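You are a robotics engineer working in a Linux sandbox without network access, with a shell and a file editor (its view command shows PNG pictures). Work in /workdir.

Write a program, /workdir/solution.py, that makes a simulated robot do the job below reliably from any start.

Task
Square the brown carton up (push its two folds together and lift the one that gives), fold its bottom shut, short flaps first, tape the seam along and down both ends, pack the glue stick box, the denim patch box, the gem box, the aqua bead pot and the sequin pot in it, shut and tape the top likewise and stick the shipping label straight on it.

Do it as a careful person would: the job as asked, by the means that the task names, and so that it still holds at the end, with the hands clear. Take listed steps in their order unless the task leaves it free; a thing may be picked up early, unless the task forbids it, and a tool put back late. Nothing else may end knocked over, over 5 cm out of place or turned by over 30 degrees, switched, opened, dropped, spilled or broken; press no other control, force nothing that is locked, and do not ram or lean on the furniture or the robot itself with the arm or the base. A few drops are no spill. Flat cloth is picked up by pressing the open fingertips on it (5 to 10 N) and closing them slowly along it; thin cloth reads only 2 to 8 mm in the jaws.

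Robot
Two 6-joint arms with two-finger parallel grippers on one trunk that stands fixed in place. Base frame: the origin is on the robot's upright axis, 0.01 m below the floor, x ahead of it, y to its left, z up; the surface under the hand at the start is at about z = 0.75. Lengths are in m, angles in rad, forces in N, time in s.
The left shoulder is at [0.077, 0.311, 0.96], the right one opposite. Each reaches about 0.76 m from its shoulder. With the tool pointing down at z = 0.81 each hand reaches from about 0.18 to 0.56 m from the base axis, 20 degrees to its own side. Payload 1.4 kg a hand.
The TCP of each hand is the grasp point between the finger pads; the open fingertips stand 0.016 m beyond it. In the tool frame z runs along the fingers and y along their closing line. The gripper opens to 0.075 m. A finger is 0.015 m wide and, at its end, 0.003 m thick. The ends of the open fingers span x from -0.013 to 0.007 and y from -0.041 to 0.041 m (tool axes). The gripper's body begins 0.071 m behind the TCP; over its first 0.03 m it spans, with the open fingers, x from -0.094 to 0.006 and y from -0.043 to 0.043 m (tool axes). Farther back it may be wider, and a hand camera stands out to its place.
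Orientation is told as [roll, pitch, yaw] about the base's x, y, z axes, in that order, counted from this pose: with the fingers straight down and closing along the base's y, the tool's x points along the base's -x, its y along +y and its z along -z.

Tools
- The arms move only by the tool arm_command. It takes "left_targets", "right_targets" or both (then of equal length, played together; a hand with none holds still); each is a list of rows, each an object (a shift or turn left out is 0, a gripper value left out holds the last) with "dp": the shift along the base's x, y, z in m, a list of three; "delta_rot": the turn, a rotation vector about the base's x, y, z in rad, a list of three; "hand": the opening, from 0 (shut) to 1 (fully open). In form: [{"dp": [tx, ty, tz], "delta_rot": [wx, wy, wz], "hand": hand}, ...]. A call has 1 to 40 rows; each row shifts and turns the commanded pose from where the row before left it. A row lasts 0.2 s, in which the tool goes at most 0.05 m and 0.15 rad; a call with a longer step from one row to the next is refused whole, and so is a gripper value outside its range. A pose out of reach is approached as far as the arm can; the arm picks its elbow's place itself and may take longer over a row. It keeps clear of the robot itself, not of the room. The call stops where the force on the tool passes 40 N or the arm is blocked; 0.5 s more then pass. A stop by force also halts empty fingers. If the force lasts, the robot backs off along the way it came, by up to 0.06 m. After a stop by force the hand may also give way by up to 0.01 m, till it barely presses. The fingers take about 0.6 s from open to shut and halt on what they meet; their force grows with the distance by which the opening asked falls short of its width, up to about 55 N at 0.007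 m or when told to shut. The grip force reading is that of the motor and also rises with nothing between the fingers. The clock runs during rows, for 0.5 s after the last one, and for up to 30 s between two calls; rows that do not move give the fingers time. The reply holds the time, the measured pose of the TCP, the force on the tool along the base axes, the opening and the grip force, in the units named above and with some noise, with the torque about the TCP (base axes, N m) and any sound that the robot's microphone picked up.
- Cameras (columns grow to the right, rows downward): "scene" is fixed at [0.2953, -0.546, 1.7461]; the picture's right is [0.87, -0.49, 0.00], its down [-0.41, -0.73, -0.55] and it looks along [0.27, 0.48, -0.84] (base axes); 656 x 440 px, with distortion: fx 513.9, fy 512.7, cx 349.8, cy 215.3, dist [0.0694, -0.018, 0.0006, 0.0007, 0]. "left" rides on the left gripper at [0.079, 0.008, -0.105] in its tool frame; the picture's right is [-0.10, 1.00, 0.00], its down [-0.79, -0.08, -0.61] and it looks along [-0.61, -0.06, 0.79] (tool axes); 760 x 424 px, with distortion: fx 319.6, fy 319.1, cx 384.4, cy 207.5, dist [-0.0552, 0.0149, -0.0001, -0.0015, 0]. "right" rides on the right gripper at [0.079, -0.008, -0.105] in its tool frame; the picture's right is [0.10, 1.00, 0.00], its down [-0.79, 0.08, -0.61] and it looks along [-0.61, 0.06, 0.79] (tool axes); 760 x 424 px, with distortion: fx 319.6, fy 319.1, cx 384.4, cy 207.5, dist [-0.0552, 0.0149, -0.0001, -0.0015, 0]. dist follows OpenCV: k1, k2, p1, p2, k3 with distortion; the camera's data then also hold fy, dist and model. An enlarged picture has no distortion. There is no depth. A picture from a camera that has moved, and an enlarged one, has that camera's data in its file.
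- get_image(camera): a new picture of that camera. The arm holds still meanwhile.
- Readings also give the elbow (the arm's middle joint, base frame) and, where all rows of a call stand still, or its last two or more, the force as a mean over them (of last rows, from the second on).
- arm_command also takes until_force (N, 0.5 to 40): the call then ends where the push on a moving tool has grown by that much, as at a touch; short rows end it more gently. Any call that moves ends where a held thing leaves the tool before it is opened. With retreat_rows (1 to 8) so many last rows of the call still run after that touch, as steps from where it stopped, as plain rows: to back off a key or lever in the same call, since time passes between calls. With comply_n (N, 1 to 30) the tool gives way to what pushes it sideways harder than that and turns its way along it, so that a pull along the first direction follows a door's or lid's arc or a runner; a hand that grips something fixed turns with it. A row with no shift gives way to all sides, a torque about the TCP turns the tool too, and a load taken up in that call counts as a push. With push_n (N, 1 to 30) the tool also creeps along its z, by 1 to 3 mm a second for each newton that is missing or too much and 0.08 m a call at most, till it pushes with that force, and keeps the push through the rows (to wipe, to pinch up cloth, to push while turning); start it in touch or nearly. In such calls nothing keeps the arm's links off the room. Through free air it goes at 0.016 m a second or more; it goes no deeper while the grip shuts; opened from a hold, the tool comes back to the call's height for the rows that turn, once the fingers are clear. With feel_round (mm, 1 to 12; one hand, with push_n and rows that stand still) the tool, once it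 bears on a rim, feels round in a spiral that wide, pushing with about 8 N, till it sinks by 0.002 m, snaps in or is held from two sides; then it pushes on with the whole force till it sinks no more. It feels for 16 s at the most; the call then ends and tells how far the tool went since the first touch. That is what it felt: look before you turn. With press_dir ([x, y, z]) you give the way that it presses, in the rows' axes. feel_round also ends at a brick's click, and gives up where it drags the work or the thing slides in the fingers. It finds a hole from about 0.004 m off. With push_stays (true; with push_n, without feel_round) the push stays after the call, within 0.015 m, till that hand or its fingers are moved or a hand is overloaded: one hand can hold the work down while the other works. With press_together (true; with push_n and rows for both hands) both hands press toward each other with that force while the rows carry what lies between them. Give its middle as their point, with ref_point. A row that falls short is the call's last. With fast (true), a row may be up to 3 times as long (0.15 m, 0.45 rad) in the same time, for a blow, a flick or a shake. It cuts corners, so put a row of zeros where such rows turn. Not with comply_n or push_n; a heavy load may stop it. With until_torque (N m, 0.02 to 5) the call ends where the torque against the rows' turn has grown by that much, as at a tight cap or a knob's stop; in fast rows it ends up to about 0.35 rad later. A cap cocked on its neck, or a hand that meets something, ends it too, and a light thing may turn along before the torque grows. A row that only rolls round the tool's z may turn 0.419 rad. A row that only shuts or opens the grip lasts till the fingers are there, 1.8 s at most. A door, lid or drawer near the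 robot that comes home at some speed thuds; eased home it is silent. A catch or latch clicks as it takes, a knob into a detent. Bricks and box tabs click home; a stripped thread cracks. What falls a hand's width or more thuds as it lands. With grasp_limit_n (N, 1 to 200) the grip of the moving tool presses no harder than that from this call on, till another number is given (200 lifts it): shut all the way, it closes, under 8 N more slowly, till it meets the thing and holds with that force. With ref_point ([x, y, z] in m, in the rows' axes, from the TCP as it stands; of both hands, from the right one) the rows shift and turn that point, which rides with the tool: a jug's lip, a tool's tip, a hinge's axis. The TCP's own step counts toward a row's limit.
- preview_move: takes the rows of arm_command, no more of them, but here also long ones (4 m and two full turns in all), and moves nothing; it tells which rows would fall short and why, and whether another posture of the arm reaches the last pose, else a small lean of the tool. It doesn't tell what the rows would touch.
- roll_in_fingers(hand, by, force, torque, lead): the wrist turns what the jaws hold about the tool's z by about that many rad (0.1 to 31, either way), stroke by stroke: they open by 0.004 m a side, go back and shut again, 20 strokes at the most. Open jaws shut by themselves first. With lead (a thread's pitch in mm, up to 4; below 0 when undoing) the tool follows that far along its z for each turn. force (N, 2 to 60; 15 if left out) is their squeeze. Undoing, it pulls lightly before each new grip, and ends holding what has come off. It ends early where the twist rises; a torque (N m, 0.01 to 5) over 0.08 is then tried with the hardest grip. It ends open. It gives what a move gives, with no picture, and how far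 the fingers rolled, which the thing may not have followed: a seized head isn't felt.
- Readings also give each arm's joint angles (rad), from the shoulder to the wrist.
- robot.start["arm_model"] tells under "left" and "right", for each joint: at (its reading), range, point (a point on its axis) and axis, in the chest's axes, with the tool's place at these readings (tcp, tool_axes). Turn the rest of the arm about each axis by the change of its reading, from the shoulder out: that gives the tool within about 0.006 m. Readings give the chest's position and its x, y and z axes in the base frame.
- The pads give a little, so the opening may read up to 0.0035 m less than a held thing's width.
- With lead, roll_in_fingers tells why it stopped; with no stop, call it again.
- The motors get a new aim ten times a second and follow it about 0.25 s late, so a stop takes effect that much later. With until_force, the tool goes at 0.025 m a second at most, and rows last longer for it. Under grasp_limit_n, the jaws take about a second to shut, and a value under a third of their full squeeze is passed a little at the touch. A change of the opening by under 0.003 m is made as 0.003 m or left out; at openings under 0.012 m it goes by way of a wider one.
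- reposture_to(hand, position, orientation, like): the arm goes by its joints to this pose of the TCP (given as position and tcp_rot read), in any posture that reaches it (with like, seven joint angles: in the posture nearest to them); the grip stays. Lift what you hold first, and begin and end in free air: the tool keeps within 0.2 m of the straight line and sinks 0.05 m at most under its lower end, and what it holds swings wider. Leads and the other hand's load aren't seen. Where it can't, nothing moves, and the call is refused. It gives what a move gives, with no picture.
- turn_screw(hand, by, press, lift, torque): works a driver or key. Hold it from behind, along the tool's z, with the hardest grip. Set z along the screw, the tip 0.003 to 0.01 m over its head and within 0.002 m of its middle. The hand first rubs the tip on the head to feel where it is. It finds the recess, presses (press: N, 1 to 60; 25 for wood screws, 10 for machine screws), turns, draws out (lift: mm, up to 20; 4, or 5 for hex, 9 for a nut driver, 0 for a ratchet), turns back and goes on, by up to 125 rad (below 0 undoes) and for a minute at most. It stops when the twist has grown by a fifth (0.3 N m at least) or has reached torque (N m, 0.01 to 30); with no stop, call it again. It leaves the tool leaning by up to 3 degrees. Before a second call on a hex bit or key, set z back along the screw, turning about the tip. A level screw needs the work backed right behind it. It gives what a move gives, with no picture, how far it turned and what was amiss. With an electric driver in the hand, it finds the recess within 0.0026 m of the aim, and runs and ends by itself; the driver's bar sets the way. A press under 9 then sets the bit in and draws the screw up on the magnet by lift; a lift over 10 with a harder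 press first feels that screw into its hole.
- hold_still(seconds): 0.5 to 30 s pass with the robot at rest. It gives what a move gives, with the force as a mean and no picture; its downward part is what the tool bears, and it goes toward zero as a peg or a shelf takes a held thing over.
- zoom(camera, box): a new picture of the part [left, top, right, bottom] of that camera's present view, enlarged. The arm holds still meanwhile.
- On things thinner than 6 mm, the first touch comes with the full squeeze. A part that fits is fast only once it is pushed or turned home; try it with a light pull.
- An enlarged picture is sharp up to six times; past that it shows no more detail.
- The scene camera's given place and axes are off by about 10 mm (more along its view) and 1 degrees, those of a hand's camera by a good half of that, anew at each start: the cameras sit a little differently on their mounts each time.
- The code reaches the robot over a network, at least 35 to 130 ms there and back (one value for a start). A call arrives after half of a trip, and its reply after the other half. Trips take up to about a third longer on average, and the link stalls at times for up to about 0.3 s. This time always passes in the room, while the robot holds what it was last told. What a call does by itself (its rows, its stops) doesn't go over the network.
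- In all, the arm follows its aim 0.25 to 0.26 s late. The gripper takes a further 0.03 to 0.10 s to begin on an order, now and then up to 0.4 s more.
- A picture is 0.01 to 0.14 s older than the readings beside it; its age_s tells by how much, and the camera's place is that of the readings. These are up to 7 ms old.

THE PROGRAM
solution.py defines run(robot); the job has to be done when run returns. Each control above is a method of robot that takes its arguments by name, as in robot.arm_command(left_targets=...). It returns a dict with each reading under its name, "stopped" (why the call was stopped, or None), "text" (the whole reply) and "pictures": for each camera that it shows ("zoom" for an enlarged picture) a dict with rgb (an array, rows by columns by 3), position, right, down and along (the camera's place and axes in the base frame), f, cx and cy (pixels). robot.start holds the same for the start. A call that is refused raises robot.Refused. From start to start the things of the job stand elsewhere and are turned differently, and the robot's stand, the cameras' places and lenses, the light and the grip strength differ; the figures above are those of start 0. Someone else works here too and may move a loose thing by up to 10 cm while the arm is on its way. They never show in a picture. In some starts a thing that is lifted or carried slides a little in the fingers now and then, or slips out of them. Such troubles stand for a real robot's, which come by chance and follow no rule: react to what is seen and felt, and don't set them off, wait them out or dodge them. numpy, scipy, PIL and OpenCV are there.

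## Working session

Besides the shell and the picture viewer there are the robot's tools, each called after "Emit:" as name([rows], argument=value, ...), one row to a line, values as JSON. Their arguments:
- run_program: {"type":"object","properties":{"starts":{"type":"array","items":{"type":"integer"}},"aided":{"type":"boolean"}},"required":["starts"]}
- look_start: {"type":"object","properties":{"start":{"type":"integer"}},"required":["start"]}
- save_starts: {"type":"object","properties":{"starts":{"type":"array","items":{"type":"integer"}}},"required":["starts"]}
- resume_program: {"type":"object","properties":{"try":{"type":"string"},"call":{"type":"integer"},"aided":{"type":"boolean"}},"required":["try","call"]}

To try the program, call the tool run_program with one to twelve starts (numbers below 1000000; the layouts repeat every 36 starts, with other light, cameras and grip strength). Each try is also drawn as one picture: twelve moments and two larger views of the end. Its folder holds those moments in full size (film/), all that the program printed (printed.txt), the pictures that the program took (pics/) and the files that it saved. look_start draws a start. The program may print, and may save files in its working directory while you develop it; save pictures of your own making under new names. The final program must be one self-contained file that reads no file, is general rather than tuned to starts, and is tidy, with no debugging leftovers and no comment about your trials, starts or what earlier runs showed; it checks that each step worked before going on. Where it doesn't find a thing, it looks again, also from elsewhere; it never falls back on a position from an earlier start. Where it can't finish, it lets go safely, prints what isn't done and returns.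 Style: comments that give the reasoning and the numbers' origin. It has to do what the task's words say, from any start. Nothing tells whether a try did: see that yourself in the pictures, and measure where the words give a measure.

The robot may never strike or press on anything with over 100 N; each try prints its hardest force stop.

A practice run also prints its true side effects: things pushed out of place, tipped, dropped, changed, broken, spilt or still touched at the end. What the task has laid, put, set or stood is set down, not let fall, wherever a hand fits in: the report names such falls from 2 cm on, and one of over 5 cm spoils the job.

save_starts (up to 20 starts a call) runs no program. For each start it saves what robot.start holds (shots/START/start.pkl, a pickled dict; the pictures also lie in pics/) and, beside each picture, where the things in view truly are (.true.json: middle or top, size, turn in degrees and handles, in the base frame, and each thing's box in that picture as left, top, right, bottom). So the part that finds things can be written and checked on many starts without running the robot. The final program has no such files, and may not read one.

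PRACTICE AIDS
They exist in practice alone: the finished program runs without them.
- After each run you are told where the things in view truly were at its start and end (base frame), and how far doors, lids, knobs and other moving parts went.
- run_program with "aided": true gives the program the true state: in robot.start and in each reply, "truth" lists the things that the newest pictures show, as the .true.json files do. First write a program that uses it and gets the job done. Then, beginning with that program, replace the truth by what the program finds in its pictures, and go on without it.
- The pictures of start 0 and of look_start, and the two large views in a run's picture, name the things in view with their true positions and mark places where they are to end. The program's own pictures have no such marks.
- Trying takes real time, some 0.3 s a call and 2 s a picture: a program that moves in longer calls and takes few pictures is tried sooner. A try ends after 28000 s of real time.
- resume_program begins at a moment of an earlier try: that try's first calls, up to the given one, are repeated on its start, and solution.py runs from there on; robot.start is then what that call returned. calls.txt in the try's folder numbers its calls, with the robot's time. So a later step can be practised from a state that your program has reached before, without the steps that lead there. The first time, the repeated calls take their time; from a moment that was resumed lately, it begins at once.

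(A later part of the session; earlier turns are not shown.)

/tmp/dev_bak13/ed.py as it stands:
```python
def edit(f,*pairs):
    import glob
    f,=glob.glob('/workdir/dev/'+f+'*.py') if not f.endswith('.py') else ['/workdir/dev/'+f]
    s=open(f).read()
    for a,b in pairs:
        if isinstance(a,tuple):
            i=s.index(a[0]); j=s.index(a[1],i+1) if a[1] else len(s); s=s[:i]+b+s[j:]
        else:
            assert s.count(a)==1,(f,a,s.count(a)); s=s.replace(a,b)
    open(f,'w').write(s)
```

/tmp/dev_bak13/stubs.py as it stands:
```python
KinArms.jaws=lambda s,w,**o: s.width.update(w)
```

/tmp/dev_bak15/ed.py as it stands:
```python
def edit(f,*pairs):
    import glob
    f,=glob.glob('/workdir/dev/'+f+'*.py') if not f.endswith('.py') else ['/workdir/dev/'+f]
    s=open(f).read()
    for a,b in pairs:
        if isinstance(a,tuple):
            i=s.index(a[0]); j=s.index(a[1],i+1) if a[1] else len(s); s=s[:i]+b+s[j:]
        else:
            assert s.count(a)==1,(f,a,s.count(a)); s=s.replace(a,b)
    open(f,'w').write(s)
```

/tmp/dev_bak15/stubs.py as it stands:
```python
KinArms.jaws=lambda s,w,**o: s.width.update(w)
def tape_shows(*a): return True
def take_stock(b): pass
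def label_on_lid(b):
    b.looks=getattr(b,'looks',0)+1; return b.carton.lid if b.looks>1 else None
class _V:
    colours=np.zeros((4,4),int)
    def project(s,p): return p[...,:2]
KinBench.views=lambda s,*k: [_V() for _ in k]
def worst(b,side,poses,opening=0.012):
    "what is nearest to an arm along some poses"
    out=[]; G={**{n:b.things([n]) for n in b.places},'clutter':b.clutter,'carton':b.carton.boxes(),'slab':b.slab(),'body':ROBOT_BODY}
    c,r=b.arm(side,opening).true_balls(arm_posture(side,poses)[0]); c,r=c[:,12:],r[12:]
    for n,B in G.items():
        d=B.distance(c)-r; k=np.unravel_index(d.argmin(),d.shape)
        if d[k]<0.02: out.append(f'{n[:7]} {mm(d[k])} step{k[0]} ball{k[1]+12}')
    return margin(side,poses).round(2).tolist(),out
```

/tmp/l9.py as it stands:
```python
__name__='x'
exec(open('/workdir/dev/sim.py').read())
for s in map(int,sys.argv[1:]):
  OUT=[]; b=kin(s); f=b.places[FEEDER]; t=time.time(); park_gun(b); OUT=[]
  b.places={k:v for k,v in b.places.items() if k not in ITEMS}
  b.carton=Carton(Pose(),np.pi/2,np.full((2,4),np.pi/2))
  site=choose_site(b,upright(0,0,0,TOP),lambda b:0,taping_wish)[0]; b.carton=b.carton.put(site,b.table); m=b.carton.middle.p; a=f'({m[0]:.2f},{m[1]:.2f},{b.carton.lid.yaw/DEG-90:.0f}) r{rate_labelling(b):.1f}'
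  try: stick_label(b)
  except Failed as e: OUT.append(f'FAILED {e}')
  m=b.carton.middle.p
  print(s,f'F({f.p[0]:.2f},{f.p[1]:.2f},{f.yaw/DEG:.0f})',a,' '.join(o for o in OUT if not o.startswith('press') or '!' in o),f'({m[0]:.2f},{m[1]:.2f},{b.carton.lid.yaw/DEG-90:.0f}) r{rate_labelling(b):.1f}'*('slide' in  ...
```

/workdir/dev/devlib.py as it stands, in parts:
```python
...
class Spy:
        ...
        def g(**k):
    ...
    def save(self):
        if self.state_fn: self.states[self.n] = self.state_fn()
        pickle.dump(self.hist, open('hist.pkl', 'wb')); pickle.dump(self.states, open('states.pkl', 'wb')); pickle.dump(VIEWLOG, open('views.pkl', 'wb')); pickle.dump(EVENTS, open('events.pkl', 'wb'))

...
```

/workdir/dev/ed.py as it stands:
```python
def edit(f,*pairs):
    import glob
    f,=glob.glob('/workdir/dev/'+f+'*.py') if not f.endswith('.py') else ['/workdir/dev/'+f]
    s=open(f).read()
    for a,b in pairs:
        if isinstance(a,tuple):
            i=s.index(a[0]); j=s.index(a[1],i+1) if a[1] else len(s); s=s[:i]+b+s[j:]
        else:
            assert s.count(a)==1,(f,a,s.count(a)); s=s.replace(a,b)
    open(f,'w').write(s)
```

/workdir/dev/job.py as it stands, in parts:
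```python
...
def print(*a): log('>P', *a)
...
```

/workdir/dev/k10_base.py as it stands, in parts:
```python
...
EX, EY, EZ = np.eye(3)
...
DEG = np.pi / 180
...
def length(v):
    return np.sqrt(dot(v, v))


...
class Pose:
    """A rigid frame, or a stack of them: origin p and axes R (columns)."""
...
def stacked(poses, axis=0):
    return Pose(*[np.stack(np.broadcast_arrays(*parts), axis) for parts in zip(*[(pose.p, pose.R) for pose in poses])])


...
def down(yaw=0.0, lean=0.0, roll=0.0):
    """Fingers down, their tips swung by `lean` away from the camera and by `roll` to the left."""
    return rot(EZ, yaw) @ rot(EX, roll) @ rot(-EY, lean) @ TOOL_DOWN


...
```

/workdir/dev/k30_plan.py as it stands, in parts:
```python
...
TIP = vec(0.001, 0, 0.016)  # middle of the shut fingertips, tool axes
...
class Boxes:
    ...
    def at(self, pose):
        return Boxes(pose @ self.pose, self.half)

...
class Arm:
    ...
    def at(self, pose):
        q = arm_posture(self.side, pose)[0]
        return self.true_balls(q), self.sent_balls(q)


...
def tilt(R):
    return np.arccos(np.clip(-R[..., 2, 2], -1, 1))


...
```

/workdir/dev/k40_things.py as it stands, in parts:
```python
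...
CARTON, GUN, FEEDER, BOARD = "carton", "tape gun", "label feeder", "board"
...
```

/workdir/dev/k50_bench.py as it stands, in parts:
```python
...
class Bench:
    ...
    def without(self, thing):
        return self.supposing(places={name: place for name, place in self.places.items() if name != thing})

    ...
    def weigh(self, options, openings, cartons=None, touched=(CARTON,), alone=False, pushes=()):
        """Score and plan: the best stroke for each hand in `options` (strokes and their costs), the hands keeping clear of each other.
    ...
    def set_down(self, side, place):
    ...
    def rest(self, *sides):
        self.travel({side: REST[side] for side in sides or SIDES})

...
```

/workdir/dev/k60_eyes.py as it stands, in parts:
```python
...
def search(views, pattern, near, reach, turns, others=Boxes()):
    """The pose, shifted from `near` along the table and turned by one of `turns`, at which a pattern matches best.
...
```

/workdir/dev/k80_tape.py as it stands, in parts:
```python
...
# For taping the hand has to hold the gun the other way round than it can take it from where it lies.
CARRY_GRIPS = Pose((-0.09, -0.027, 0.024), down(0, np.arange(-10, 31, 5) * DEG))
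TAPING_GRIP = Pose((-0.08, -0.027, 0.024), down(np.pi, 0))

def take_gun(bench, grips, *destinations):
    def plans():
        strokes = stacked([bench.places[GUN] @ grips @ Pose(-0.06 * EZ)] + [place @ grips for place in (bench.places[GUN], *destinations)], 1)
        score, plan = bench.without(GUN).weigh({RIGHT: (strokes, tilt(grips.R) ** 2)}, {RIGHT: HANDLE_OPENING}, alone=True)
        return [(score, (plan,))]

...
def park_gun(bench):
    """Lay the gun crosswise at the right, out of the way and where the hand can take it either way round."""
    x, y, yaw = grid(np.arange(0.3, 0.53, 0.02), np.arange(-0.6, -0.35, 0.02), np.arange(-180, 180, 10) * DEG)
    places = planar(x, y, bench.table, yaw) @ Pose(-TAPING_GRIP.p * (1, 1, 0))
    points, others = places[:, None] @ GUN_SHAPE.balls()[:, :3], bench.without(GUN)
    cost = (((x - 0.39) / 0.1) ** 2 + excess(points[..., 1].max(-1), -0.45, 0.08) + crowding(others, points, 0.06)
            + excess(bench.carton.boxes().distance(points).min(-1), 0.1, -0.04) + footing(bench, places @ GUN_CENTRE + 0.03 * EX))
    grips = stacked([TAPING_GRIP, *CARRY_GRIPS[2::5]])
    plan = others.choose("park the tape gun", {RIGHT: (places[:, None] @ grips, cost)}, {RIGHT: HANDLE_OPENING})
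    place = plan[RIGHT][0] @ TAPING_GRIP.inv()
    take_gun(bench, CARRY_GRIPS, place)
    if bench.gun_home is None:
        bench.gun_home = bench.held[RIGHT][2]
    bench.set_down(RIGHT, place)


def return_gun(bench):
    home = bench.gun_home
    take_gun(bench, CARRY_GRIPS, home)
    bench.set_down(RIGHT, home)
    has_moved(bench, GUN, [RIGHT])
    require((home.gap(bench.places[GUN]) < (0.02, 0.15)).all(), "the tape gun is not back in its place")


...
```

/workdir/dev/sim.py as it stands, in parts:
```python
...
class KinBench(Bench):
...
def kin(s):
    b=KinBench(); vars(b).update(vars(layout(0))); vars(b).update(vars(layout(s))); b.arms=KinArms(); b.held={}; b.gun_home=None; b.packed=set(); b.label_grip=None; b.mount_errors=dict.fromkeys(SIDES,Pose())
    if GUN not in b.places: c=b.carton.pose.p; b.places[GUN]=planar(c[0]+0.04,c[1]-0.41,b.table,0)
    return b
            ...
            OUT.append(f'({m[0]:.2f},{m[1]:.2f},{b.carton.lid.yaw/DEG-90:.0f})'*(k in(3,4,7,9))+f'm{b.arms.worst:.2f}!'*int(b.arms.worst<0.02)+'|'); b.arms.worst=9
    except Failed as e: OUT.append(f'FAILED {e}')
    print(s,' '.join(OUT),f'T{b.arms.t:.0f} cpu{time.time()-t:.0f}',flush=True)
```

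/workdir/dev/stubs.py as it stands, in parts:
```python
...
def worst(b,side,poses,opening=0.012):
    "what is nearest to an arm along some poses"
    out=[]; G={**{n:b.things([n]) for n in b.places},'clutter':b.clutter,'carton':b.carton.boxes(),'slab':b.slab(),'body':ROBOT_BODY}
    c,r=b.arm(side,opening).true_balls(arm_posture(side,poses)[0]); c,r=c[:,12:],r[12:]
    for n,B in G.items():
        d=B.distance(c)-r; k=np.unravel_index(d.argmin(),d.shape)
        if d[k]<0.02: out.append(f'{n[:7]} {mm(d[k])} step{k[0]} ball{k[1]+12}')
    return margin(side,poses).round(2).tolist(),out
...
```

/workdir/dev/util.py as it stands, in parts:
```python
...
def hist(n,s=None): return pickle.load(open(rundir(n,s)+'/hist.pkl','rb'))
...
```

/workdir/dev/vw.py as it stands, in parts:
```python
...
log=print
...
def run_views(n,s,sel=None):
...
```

```bash
cd /workdir && export OMP_NUM_THREADS=1; (echo 2 3 4 5 13 14 15 16 17 19 20 21 22 23 25 26 27 28 29 33 34 35 | xargs -P1 -n30 python3 /tmp/l9.py > /tmp/l9.txt 2>&1 &) ; cat dev/Q dev/P; G=. W=170 dev/X 67 7 12 | head -32;  G=. W=170 dev/X 67 1 12 | head -30
```

```text
#!/bin/bash
W=${W:-230} /workdir/dev/P "$@" | grep -v repo | sed -E 's/ r\[[-0-9 ]*\]//g; s/ w\.0//g; s/ W=[0-9.]*$//; s/\| seen.*//'
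#!/bin/bash
# P run start from to : log lines between two call numbers
cd /workdir; awk -v a=$3 -v b=$4 '/^#[0-9]+/{n=substr($1,2)+0} n>=a&&n<=b' runs/$(printf %03d $1)_start$2/log.txt | grep -v -E "${X:-get_|hold t=}" | sed -E "s/ arm_ t=[0-9.]+//; s/ +/ /g; s/\[ /[/g; s/ (bb|fb|lb|rb)=90//g; s/ t90//; s/ W=90\.[0-9]//; s/ hand out of reach, approached as far as the arm can//; s/0\.([0-9])/.\1/g" | cut -c1-${W:-260}
> STEP 12 #999 t=2021
- take the tape gun .0
- right margin .6 z[. . -1.] cam[.48 .87 . ] -> z[. . -1.] cam[-1. .06 . ]
#1000 arm_ t=2024.7 | L[.267 .46 1.017] e[-3 0 -3] r[0 0 -1] F[7 2 4] w74.9 C[.405, -.069, .789] y140 t90 bt=90 fb=90 ft=90 lb=90 lt=90 rb=90 rt=90 W=9.7
#1001 arm_ t=2026.5 | R[.359 -.164 1.003] e[0 2 -2] r[0 1 -1] F[-7 -3 -4] w49.9
#1002 arm_ t=2032.0 | R[.366 -.577 .811] e[-2 2 -5] r[1 0 0] F[1 1 3] w49.9 C[.405, -.069, .789] y140 t90
#1003 hold t=2033.1 | L[.267 .46 1.017] e[-3 0 -3] r[0 0 0] F[6 3 4] w74.9 | R[.366 -.577 .811] e[-2 1 -5] r[1 0 0] F[0 1 3] w49.9
> #1004 locate tape gun True [0 -6 0] 0
> #1004 has_moved tape gun
- take the tape gun .0
- right margin .6 z[. . -1.] cam[.48 .87 . ] -> z[. . -1.] cam[-1. .06 . ]
#1005 arm_ t=2034.5 | L[.267 .46 1.017] e[-3 0 -3] r[0 0 0] F[6 2 4] w74.9
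#1006 arm_ t=2035.7 | R[.356 -.593 .812] e[0 0 -4] r[0 0 0] F[-6 8 1] w49.9
#1007 hold t=2036.8 | L[.267 .46 1.017] e[-3 0 -3] r[0 0 0] F[6 3 4] w74.9 | R[.356 -.593 .812] e[0 0 -4] r[0 0 0] F[-6 9 1] w49.9
> #1008 locate tape gun True [0 -7 0] 0
#1009 arm_ t=2038.4 | R[.352 -.59 .789] e[-3 3 -3] r[0 1 0] F[1 1 3] w49.9
#1010 arm_ t=2039.4 | R[.355 -.594 .789] e[0 -1 -3] r[0 0 0] F[-6 8 1] w49.9
#1011 arm_ t=204.5 | R[.354 -.591 .79 ] e[-2 1 -2] r[0 1 0] F[-4 6 -2] w49.9
#1012 arm_ t=2041.5 | R[.355 -.59 .79 ] e[-1 2 -2] r[1 0 0] F[0 1 -2] w49.9
#1013 arm_ t=2042.5 | R[.357 -.593 .795] e[1 -1 3] r[0 -1 0] F[3 -1 -4] w49.9
#1014 arm_ t=2044.1 | R[.362 -.59 .77 ] e[6 3 14] r[1 -3 1] F[-1 2 8] w49.9
#1015 arm_ t=2045.9 | R[.361 -.592 .767] e[5 0 11] r[0 -2 0] F[-1 2 9] w22.6
#1016 arm_ t=2047.9 | R[.355 -.591 .8 ] e[-1 2 -1] r[1 0 0] F[1 0 -9] w21.8
#1017 arm_ t=2054.0 | R[.393 -.402 .803] e[7 1 7] r[0 -2 0] F[0 0 0] w.0 C[.405, -.069, .789] y140 t90 ft=90 lt=90 W=9.7 !! heard: thud / stopped in row 24 (right hand): 
>P While putting the tape gun back: the tape gun is no longer in the right hand.
#1018 arm_ t=2055.2 | L[.268 .459 1.016] e[-2 -1 -4] r[0 0 0] F[0 0 0] w74.9
#1019 repo t=2056.0 | L[.267 .459 1.016] e[1 -1 0] r[0 0 0] F[0 1 0] w74.9
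#1020 arm_ t=2057.4 | R[.394 -.401 .802] e[0 0 0] r[0 0 0] F[0 0 0] w.0
#1021 repo t=2058.2 | R[.393 -.402 .802] e[0 -1 0] r[0 0 0] F[0 -1 -1] w.0
#1022 arm_ t=2059.0 | L[.267 .459 1.016] e[1 -1 0] r[0 0 0] F[0 0 0] w74.9
#1023 arm_ t=206.3 | L[.27 .46 1.02] e[0 0 0] r[0 0 0] F[-6 -3 -7] w74.9
#1024 arm_ t=2061.3 | R[.393 -.402 .802] e[0 -1 0] r[0 0 0] F[0 0 0] w1.1
> STEP 12 #1072 t=2110
- take the tape gun .0
- right margin .6 z[. . -1.] cam[-.78 -.63 . ] -> z[. . -1.] cam[-.99 .15 . ]
#1073 arm_ t=2113.8 | L[.267 .461 1.017] e[-3 1 -3] r[0 1 0] F[4 1 3] w75.0 C[.415, -.09, .791] y144 t90 bt=90 fb=90 ft=90 lb=90 lt=90 rt=90 W=9.7
#1074 arm_ t=2115.6 | R[.393 -.181 .999] e[3 2 -3] r[0 0 1] F[-6 -3 -3] w51.2
#1075 arm_ t=2119.0 | R[.373 -.559 .81 ] e[-3 4 -6] r[1 1 0] F[-2 2 4] w51.2 C[.415, -.09, .791] y144 t90
#1076 hold t=212.1 | L[.267 .461 1.017] e[-3 1 -3] r[0 1 0] F[4 2 2] w75.0 | R[.374 -.56 .81 ] e[-3 3 -6] r[1 1 0] F[-1 2 3] w51.2
- #1077 locate tape gun True [-1 -6 0] -1
> #1077 has_moved tape gun
- take the tape gun .0
- right margin .59 z[. . -1.] cam[-.79 -.61 . ] -> z[. . -1.] cam[-.99 .15 . ]
#1078 arm_ t=2121.4 | L[.267 .461 1.017] e[-3 1 -3] r[0 1 0] F[4 2 2] w75.0
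#1079 arm_ t=2122.6 | R[.381 -.564 .813] e[0 0 -3] r[0 0 0] F[-8 7 1] w51.2
#1080 hold t=2123.7 | L[.267 .461 1.017] e[-3 1 -3] r[0 1 0] F[4 1 3] w75.0 | R[.38 -.563 .812] e[-1 1 -4] r[0 0 0] F[-9 6 1] w51.2
- #1081 locate tape gun True [-1 -6 0] 0
#1082 arm_ t=2125.2 | R[.379 -.562 .788] e[-2 1 -4] r[0 0 0] F[0 0 4] w51.2
#1083 arm_ t=2126.2 | R[.379 -.562 .787] e[-1 1 -5] r[0 0 0] F[-3 3 0] w51.2
#1084 arm_ t=2127.1 | R[.38 -.563 .79 ] e[-1 0 -2] r[0 0 0] F[-1 1 -4] w51.2
#1085 arm_ t=2128.1 | R[.382 -.565 .796] e[1 -1 5] r[0 0 0] F[6 -3 -2] w51.2
#1086 arm_ t=2129.1 | R[.382 -.565 .797] e[1 -1 5] r[0 0 0] F[1 -1 1] w51.2
#1087 arm_ t=213.7 | R[.379 -.564 .761] e[-2 0 5] r[0 0 0] F[0 0 7] w51.2
#1088 arm_ t=2131.9 | R[.379 -.564 .759] e[-2 0 4] r[0 0 0] F[-2 2 6] w21.7
#1089 arm_ t=2133.9 | R[.38 -.565 .8 ] e[-1 -1 -1] r[0 0 0] F[0 1 -9] w21.7
#1090 arm_ t=2136.2 | R[.288 -.364 .794] e[-4 2 -2] r[0 1 1] F[7 -3 -6] w21.7 C[.415, -.09, .791] y144 t90 fb=90 ft=90 lb=90 lt=90 rt=90 W=9.7
#1091 arm_ t=2137.9 | R[.289 -.363 .761] e[-3 2 6] r[0 1 0] F[-3 -1 9] w21.7 C[.415, -.09, .791] y144 t90 fb=90 ft=90 lb=90 lt=90 rb=90 W=9.7
#1092 arm_ t=2139.1 | R[.29 -.363 .761] e[-2 3 6] r[0 0 0] F[-3 -1 11] w21.7
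#1093 arm_ t=2139.9 | R[.285 -.362 .757] e[-8 3 2] r[0 1 0] F[-4 -2 12] w36.6 !! stopped in row 1 (right hand): the force on the tool passed its limit at 40 N (the readin
>P While putting the tape gun back: a move was cut short (stopped in row 1 (right hand): the force on the tool passed its limit at 40 N (the readings are from after the s
#1094 arm_ t=2141.1 | L[.267 .461 1.017] e[-3 1 -3] r[0 1 0] F[0 0 0] w75.0
#1095 repo t=2141.8 | L[.266 .46 1.017] e[1 -1 0] r[0 0 0] F[0 0 0] w75.0
```

```bash
cd /workdir && cat > /tmp/g.py <<'EOF'
import re,sys,glob
for s in (0,1,4,7,9,11,14,21,22,23,29,30):
    step=0; prev=None; out=[]
    for l in open(f'/workdir/runs/067_start{s}/log.txt'):
        if l.startswith('> STEP'): step=int(l.split()[2])
        m=re.search(r'R\[([^\]]*)\] e\[([^\]]*)\] r\[([^\]]*)\] F\[([^\]]*)\] w([\d.]+)',l)
        if m and ' arm_ ' in l:
            w=float(m[5])
            if prev and step in(1,5,10,12):
                pw=float(prev[5])
                if pw>45 and 20<w<24: out.append(f'{step}T{prev[2].split()[2]}/{prev[4].split()[2]}')
                if 20<pw<24 and w>30: out.append(f's{prev[2].split()[2]}/{prev[4].split()[2]}')
            prev=m
    print(s,' '.join(out[:12]))
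EOF
python3 /tmp/g.py; cat > /tmp/v.py <<'EOF'
exec(open('/workdir/dev/vw.py').read())
V=run_views(67,7,lambda e:e['n'] in(1008,)); b=run_views.bench; print(b.table,b.off,TIP)
for h in hist(67,7):
    if h['n'] in (1008,1013,1014,1015,1016,1017): print(h['n'],[(np.round(t['centre'],3).tolist(),t.get('tilt'),t.get('foot_top_z')) for t in h.get('truth') or [] if 'gun' in t['name']])
save([V[0].rgb]) if 0 else cv2.imwrite('/workdir/dev/m.png',V[0].rgb[...,::-1])
EOF
python3 /tmp/v.py
```

```text
0 1T12/8 s11/11 5T2/5 s2/6
1 1T4/8 s0/5 5T2/4 s3/5 10T-1/3 s0/4 12T5/7 s6/11 12T6/9 s4/8
4 1T6/6 s6/8 5T1/4 s6/8 10T1/5 s2/5 10T1/4 s3/6 10T1/4 s2/5 10T1/5 s4/5
7 1T8/8 s5/7 5T1/4 s2/5 10T1/2 s4/5 12T14/8 12T10/8 s7/8
9 1T14/15 s9/8 5T-1/4 s1/6 10T-2/4 s3/7
11 1T6/11 s3/6 5T-2/4 s2/7 10T-1/3 s1/7 12T8/9 s5/9
14 1T10/10 s6/8
21 1T9/9 s6/8 5T-2/4 s1/5 10T-1/2 s3/6 10T1/4 s3/6 10T2/4 s4/7 10T0/3 s3/5
22 1T9/9 s8/8 5T0/4 s6/8 10T-2/4 s3/7 12T12/8 s8/9
23 1T7/7 s7/7 5T-1/4 s3/6 10T0/4 s4/5 12T15/9 s9/6
29 1T6/7 s5/7 5T-1/4 s5/7 10T-3/3 s2/5 12T12/8 s9/8
30 1T6/11 s2/6 5T-2/3 s0/6 10T0/4 s3/6 10T-3/3 s-2/3 10T0/4 s0/5 10T-3/3 s-3/3
0.7320495816731998 [-0.013  0.    -0.005] [0.001 0.    0.016]
1008 [([0.357, -0.643, 0.766], 0, [0.737, 0.795])]
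1013 [([0.357, -0.643, 0.766], 0, [0.737, 0.795])]
1014 [([0.357, -0.643, 0.766], 0, [0.737, 0.795])]
1015 [([0.358, -0.648, 0.766], 0, [0.737, 0.795])]
1016 [([0.352, -0.647, 0.798], 1, [0.767, 0.83])]
1017 [([0.457, -0.403, 0.766], 0, [0.737, 0.795])]
```

View /workdir/dev/m.png

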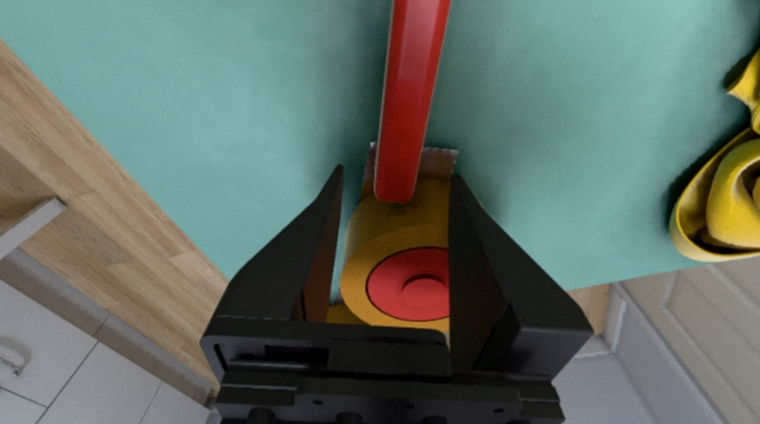

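```bash
cd /workdir && sed -n '/^def down/,/^$/p' dev/k10*.py; cat > /tmp/e1.py <<'EOF'
exec(open('/workdir/dev/ed.py').read())
edit('k80',('''CARRY_GRIPS = Pose((-0.09, -0.027, 0.024), down(0, np.arange(-10, 31, 5) * DEG))
''','''# In that carrying grip the fingers' backs, which slope by 42 degrees, have to clear the roll.
CARRY_GRIPS = stacked([Pose((-0.066 - 0.046 * np.tan(42 * DEG - lean), -0.027, 0.024), down(0, lean)) for lean in np.arange(0, 26, 5) * DEG])
'''),
('(strokes, tilt(grips.R) ** 2)','(strokes, 20 * length(grips.p - TAPING_GRIP.p))'),
('*CARRY_GRIPS[2::5]','*CARRY_GRIPS[1::3]'))
EOF
python3 /tmp/e1.py; dev/J "LAST=12; SUBST=False" 0; cat > /tmp/g2.py <<'EOF'
__name__='x'
exec(open('/workdir/dev/sim.py').read())
_take=KinBench.take
def take(s,side,name,at,*a): OUT.append(f'l{tilt(at.R)/DEG:.0f}'); _take(s,side,name,at,*a)
KinBench.take=take
for s in range(36):
  OUT=[]; b=kin(s)
  try: park_gun(b); p=b.places[GUN]; b.rest(); take_gun(b,TAPING_GRIP[None]); b.set_down(RIGHT,p); b.rest(); return_gun(b)
  except Failed as e: OUT.append(f'FAILED {e}')
  print(s,' '.join(o.split(':')[-1] for o in OUT).replace('0.','.'),end=' ; ',flush=True)
EOF
OMP_NUM_THREADS=1 python3 /tmp/g2.py 2>&1 | tail -5; echo; dev/F | cut -c1-250 | grep -E "^(9|33) "; cat /tmp/l9.txt | sed 's/0\././g' | cut -c1-200 | tail -24
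```

```text
def down(yaw=0.0, lean=0.0, roll=0.0):
    """Fingers down, their tips swung by `lean` away from the camera and by `roll` to the left."""
    return rot(EZ, yaw) @ rot(EX, roll) @ rot(-EY, lean) @ TOOL_DOWN

0 .0 .0 l25 .0 l0 .0 l25 ; 1 .0 .7 l0 .0 l0 .7 l0 ; 2 .0 .0 l25 .0 l0 .0 l25 ; 3 .0 .0 l25 .0 l0 .0 l25 ; 4 .0 .0 l25 .0 l0 .0 l25 ; 5 .0 .0 l25 .0 l0 .0 l25 ; 6 .0 .0 l25 .0 l0 .0 l25 ; 7 .0 .0 l25 .0 l0 .0 l25 ; 8 .0 .2 l15 .0 l0 .2 l15 ; 9 .0 4.0! FAILED there is no way to take the tape gun ; 10 .0 .0 l25 .0 l0 .0 l25 ; 11 .0 .0 l25 .0 l0 .0 l25 ; 12 .0 .0 l25 .0 l0 .0 l25 ; 13 .0 .0 l25 .0 l0 .0 l25 ; 14 .0 .0 l25 .0 l0 .0 l25 ; 15 .0 .0 l25 .0 l0 .0 l25 ; 16 .0 .0 l25 .0 l0 .0 l25 ; 17 .0 .0 l25 .0 l0 .0 l25 ; 18 .0 .0 l25 .0 l0 .0 l25 ; 19 .0 .0 l25 .0 l0 .0 l25 ; 20 .0 .0 l25 .0 l0 .0 l25 ; 21 .0 .0 l25 .0 l0 .1 l25 ; 22 .0 .0 l25 .0 l0 .0 l25 ; 23 .0 .0 l25 .0 l0 .0 l25 ; 24 .0 .0 l25 .0 l0 .0 l25 ; 25 .0 .0 l25 .0 l0 .0 l25 ; 26 .0 .0 l25 .0 l0 .0 l25 ; 27 .0 .0 l25 .0 l0 .0 l25 ; 28 .0 .0 l25 .0 l0 .0 l25 ; 29 .0 .0 l25 .0 l0 .0 l25 ; 30 .0 .4 l5 .0 l0 .4 l5 ; 31 .0 .0 l25 .0 l0 .0 l25 ; 32 .0 .0 l25 .0 l0 .0 l25 ; 33 .0 .0 l25 .0 l0 .0 l25 ; 34 .0 .0 l25 .0 l0 .0 l25 ; 35 .0 .5 l5 .0 l0 .5 l5 ; 
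9 (.44,-.08,28) (.44,-.08,43) (.42,-.00,38) (.44,-.04,48) tape-seam:5.6!
33 carry:4.5! (.44,-.04,33) (.44,-.04,48) (.42,-.00,38) router-2(239,-0)! (.44,-.04,48)
2 F(.69,-.24,3) (.44,-.04,48) r1.2 take-label:.4 stick-label-on:.8  8s
3 F(.61,-.39,-1) (.44,-.08,43) r1.3 take-label:.5 stick-label-on:.9  7s
4 F(.78,-.43,-9) (.44,-.12,38) r1.8 take-label:.1 stick-label-on:1.7  11s
5 F(.76,-.21,-9) (.44,-.04,48) r1.5 take-label:.7 stick-label-on:.8  7s
13 F(.62,-.33,-4) (.44,-.04,48) r5.4 take-label:4.5! stick-label-on:.9  6s
14 F(.67,-.32,-3) (.44,-.04,48) r1.3 take-label:.6 stick-label-on:.8  7s
15 F(.63,-.21,3) (.44,-.04,48) r2.5 take-label:1.9 stick-label-on:.6  6s
```

```bash
cd /workdir && cat > /tmp/g3.py <<'EOF'
__name__='x'
exec(open('/workdir/dev/sim.py').read())
for s in (9,1):
  OUT=[]; b=kin(s); g=b.places[GUN]; print(s,g.p.round(3),round(g.yaw/DEG))
  for lean in (-20,-10,0,10):
    print(lean,[ (x,round(b.without(GUN).weigh({RIGHT:(stacked([g@G@Pose(-0.06*EZ),g@G])[None],0)},{RIGHT:0.05},alone=True)[0],1)) for x in (-.08,-.09,-.1,-.11,-.12,-.13) for G in [Pose((x,-.027,.027),down(0,lean*DEG))]])
  G=Pose((-.105,-.027,.027),down(0,0)); print(worst(b.without(GUN),RIGHT,stacked([g@G@Pose(-0.06*EZ),g@G]),0.05))
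EOF
OMP_NUM_THREADS=1 python3 /tmp/g3.py 2>&1 | sed 's/np.float64//g'| tail -15
```

```text
9 [ 0.353 -0.371  0.724] -8
-20 [(-0.08, (0.0)), (-0.09, (0.0)), (-0.1, (0.0)), (-0.11, (0.0)), (-0.12, (0.0)), (-0.13, (0.0))]
-10 [(-0.08, (0.0)), (-0.09, (0.0)), (-0.1, (0.0)), (-0.11, (0.3)), (-0.12, (4.0)), (-0.13, (7.4))]
0 [(-0.08, (7.4)), (-0.09, 40.0), (-0.1, 40.0), (-0.11, 40.0), (-0.12, 40.0), (-0.13, 40.0)]
10 [(-0.08, 40.0), (-0.09, 40.0), (-0.1, 40.0), (-0.11, 40.0), (-0.12, 40.0), (-0.13, 40.0)]
([0.65, 0.59], ['body -5 step1 ball31'])
1 [ 0.384 -0.352  0.733] -9
-20 [(-0.08, (0.0)), (-0.09, (0.0)), (-0.1, (0.0)), (-0.11, (0.0)), (-0.12, (0.0)), (-0.13, (0.0))]
-10 [(-0.08, (0.0)), (-0.09, (0.0)), (-0.1, (0.0)), (-0.11, (0.0)), (-0.12, (0.0)), (-0.13, (0.0))]
0 [(-0.08, (0.0)), (-0.09, (0.0)), (-0.1, (0.0)), (-0.11, (0.1)), (-0.12, (4.8)), (-0.13, (18.7))]
10 [(-0.08, (0.2)), (-0.09, (23.0)), (-0.1, 40.0), (-0.11, 40.0), (-0.12, 40.0), (-0.13, 40.0)]
([0.76, 0.69], ['body 18 step1 ball31'])
```

```bash
cd /workdir && cat > /tmp/e1.py <<'EOF'
exec(open('/workdir/dev/ed.py').read())
edit('k80',('(-0.066 - 0.046 * np.tan(42 * DEG - lean), -0.027, 0.024), down(0, lean)) for lean in np.arange(0, 26, 5)','(-0.067 - 0.038 * np.tan(42 * DEG - lean), -0.027, 0.027), down(0, lean)) for lean in np.arange(-20, 21, 5)'),
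('*CARRY_GRIPS[1::3]','*CARRY_GRIPS[4::4]'))
EOF
python3 /tmp/e1.py; dev/J "LAST=12; SUBST=False" 0; sed -i 's/range(36)/(1,8,9,30,35,0)/' /tmp/g2.py; OMP_NUM_THREADS=1 python3 /tmp/g2.py 2>&1 | tail -5; echo; cat /tmp/l9.txt | sed 's/0\././g' | cut -c1-200 | tail -n +8; python3 dev/dry.py 2 | tail -3 | cut -c1-200
```

```text
1 .0 .4 l0 .0 l0 .4 l0 ; 8 .0 .1 l20 .0 l0 .1 l20 ; 9 .0 1.0 l15 .0 l0 1.0 l15 ; 30 .0 .3 l5 .0 l0 .3 l5 ; 35 .0 .3 l5 .0 l0 .3 l5 ; 0 .0 .1 l20 .0 l0 .1 l20 ; 
16 F(.64,-.26,6) (.44,-.04,48) r1.8 take-label:.9 stick-label-on:.9  7s
17 F(.70,-.24,6) (.44,-.04,48) r1.0 take-label:.2 stick-label-on:.7  7s
19 F(.74,-.26,-6) (.44,-.04,48) r.9 take-label:.2 stick-label-on:.8  7s
>P While finding the things: the carton can't be seen.
> GAVE UP 0
dry calls 715 worst margin (np.float64(0.006), 104, 'right', array([ 0.246, -0.055,  1.148]))
```

```bash
cd /workdir && cat dev/build.py | cut -c1-200; sleep 120; cat /tmp/l9.txt | sed 's/0\././g' | cut -c1-200 | tail -n +11
```

```text
import sys,glob,pickle,json,os
exp=sys.argv[1]
src=''.join(open(f).read() for f in sorted(glob.glob('/workdir/dev/k[0-9]*.py')))
res=None;n=0;sc=None
START=int(sys.argv[2]); KNOWN={}
for f in glob.glob(f'/workdir/shots/{START%36}/pics/*.true.json'):
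    d=json.load(open(f))
    for t in (d if isinstance(d,list) else d.get('things',d)): KNOWN[t['name']]=t
for f in glob.glob(f'/workdir/runs/019_start{START}/hist.pkl'):
    for h in pickle.load(open(f,'rb')):
        for t in h.get('truth') or []: KNOWN[t['name']]=t
TABLE=KNOWN['glue stick box']['foot_top_z'][0]-0.008
if len(sys.argv)>3:
    d=glob.glob(f'/workdir/runs/{int(sys.argv[3]):03d}_start{START}*')[0]; n=int(sys.argv[4])
    H=[h for h in pickle.load(open(d+'/hist.pkl','rb')) if h['n']<=n]
    truth={}
    for h in H:
        for t in h.get('truth') or []: truth[t['name']]=t
    rep=[h for h in H if 'left_position' in h][-1]
    st=pickle.load(open(d+'/states.pkl','rb')).get(n)
    res=pickle.dumps({**{k:H[-1][k] for k in ('aim','sent','going','trim','push','wanted','offset','width','point','burden','root') if k in H[-1]},'reply':rep,'truth':truth,'state':st})
    s=int(os.path.basename(d).split('start')[1].split('_')[0])
    f=d+'/pics/000_scene.json'
    sc=json.load(open(f if os.path.exists(f) else f'/workdir/shots/{s}/pics/000_scene.json'))
    print('resume',os.path.basename(d),n)
src+=f"\nRESUME={res!r}\nRESUME_N={n}\nSCENE0={sc!r}\nSTART={START}\nKNOWN={KNOWN!r}\nTABLE={TABLE}\n"+open('/workdir/dev/devlib.py').read()+'\n'+''.join(open('/workdir/dev/'+e).read() for e in exp.sp
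open('/workdir/solution.py','w').write(src)
compile(src,'solution.py','exec')
20 F(.67,-.21,10) (.44,-.04,48) r1.2 take-label:.4 stick-label-on:.8  7s
21 F(.66,-.41,3) (.44,-.12,38) r1.9 take-label:.1 stick-label-on:1.8  11s
22 F(.70,-.25,2) (.44,-.04,48) r1.0 take-label:.2 stick-label-on:.8  7s
23 F(.78,-.11,5) (.44,-.04,48) r2.3 take-label:1.2 stick-label-on:1.1  7s
25 F(.77,-.14,-2) (.44,-.04,48) r2.4 take-label:1.4 stick-label-on:1.1  6s
26 F(.66,-.26,-6) (.44,-.04,48) r2.3 take-label:1.7 stick-label-on:.6  7s
27 F(.61,-.40,-1) (.44,-.08,43) r1.4 take-label:.6 stick-label-on:.9  6s
28 F(.70,-.27,3) (.44,-.04,48) r.9 take-label:.1 stick-label-on:.8  7s
29 F(.74,-.30,-4) (.44,-.04,48) r1.1 take-label:.2 stick-label-on:.9  8s
33 F(.68,-.31,15) (.44,-.04,48) r1.1 take-label:.2 stick-label-on:.9  7s
34 F(.76,-.20,16) (.44,-.04,48) r.9 take-label:.1 stick-label-on:.8  7s
35 F(.59,-.37,-9) (.44,-.06,48) r6.5 slide:.8 take-label:1.9 stick-label-on:1.1 (.54,-.02,28) r3.0 27s
```

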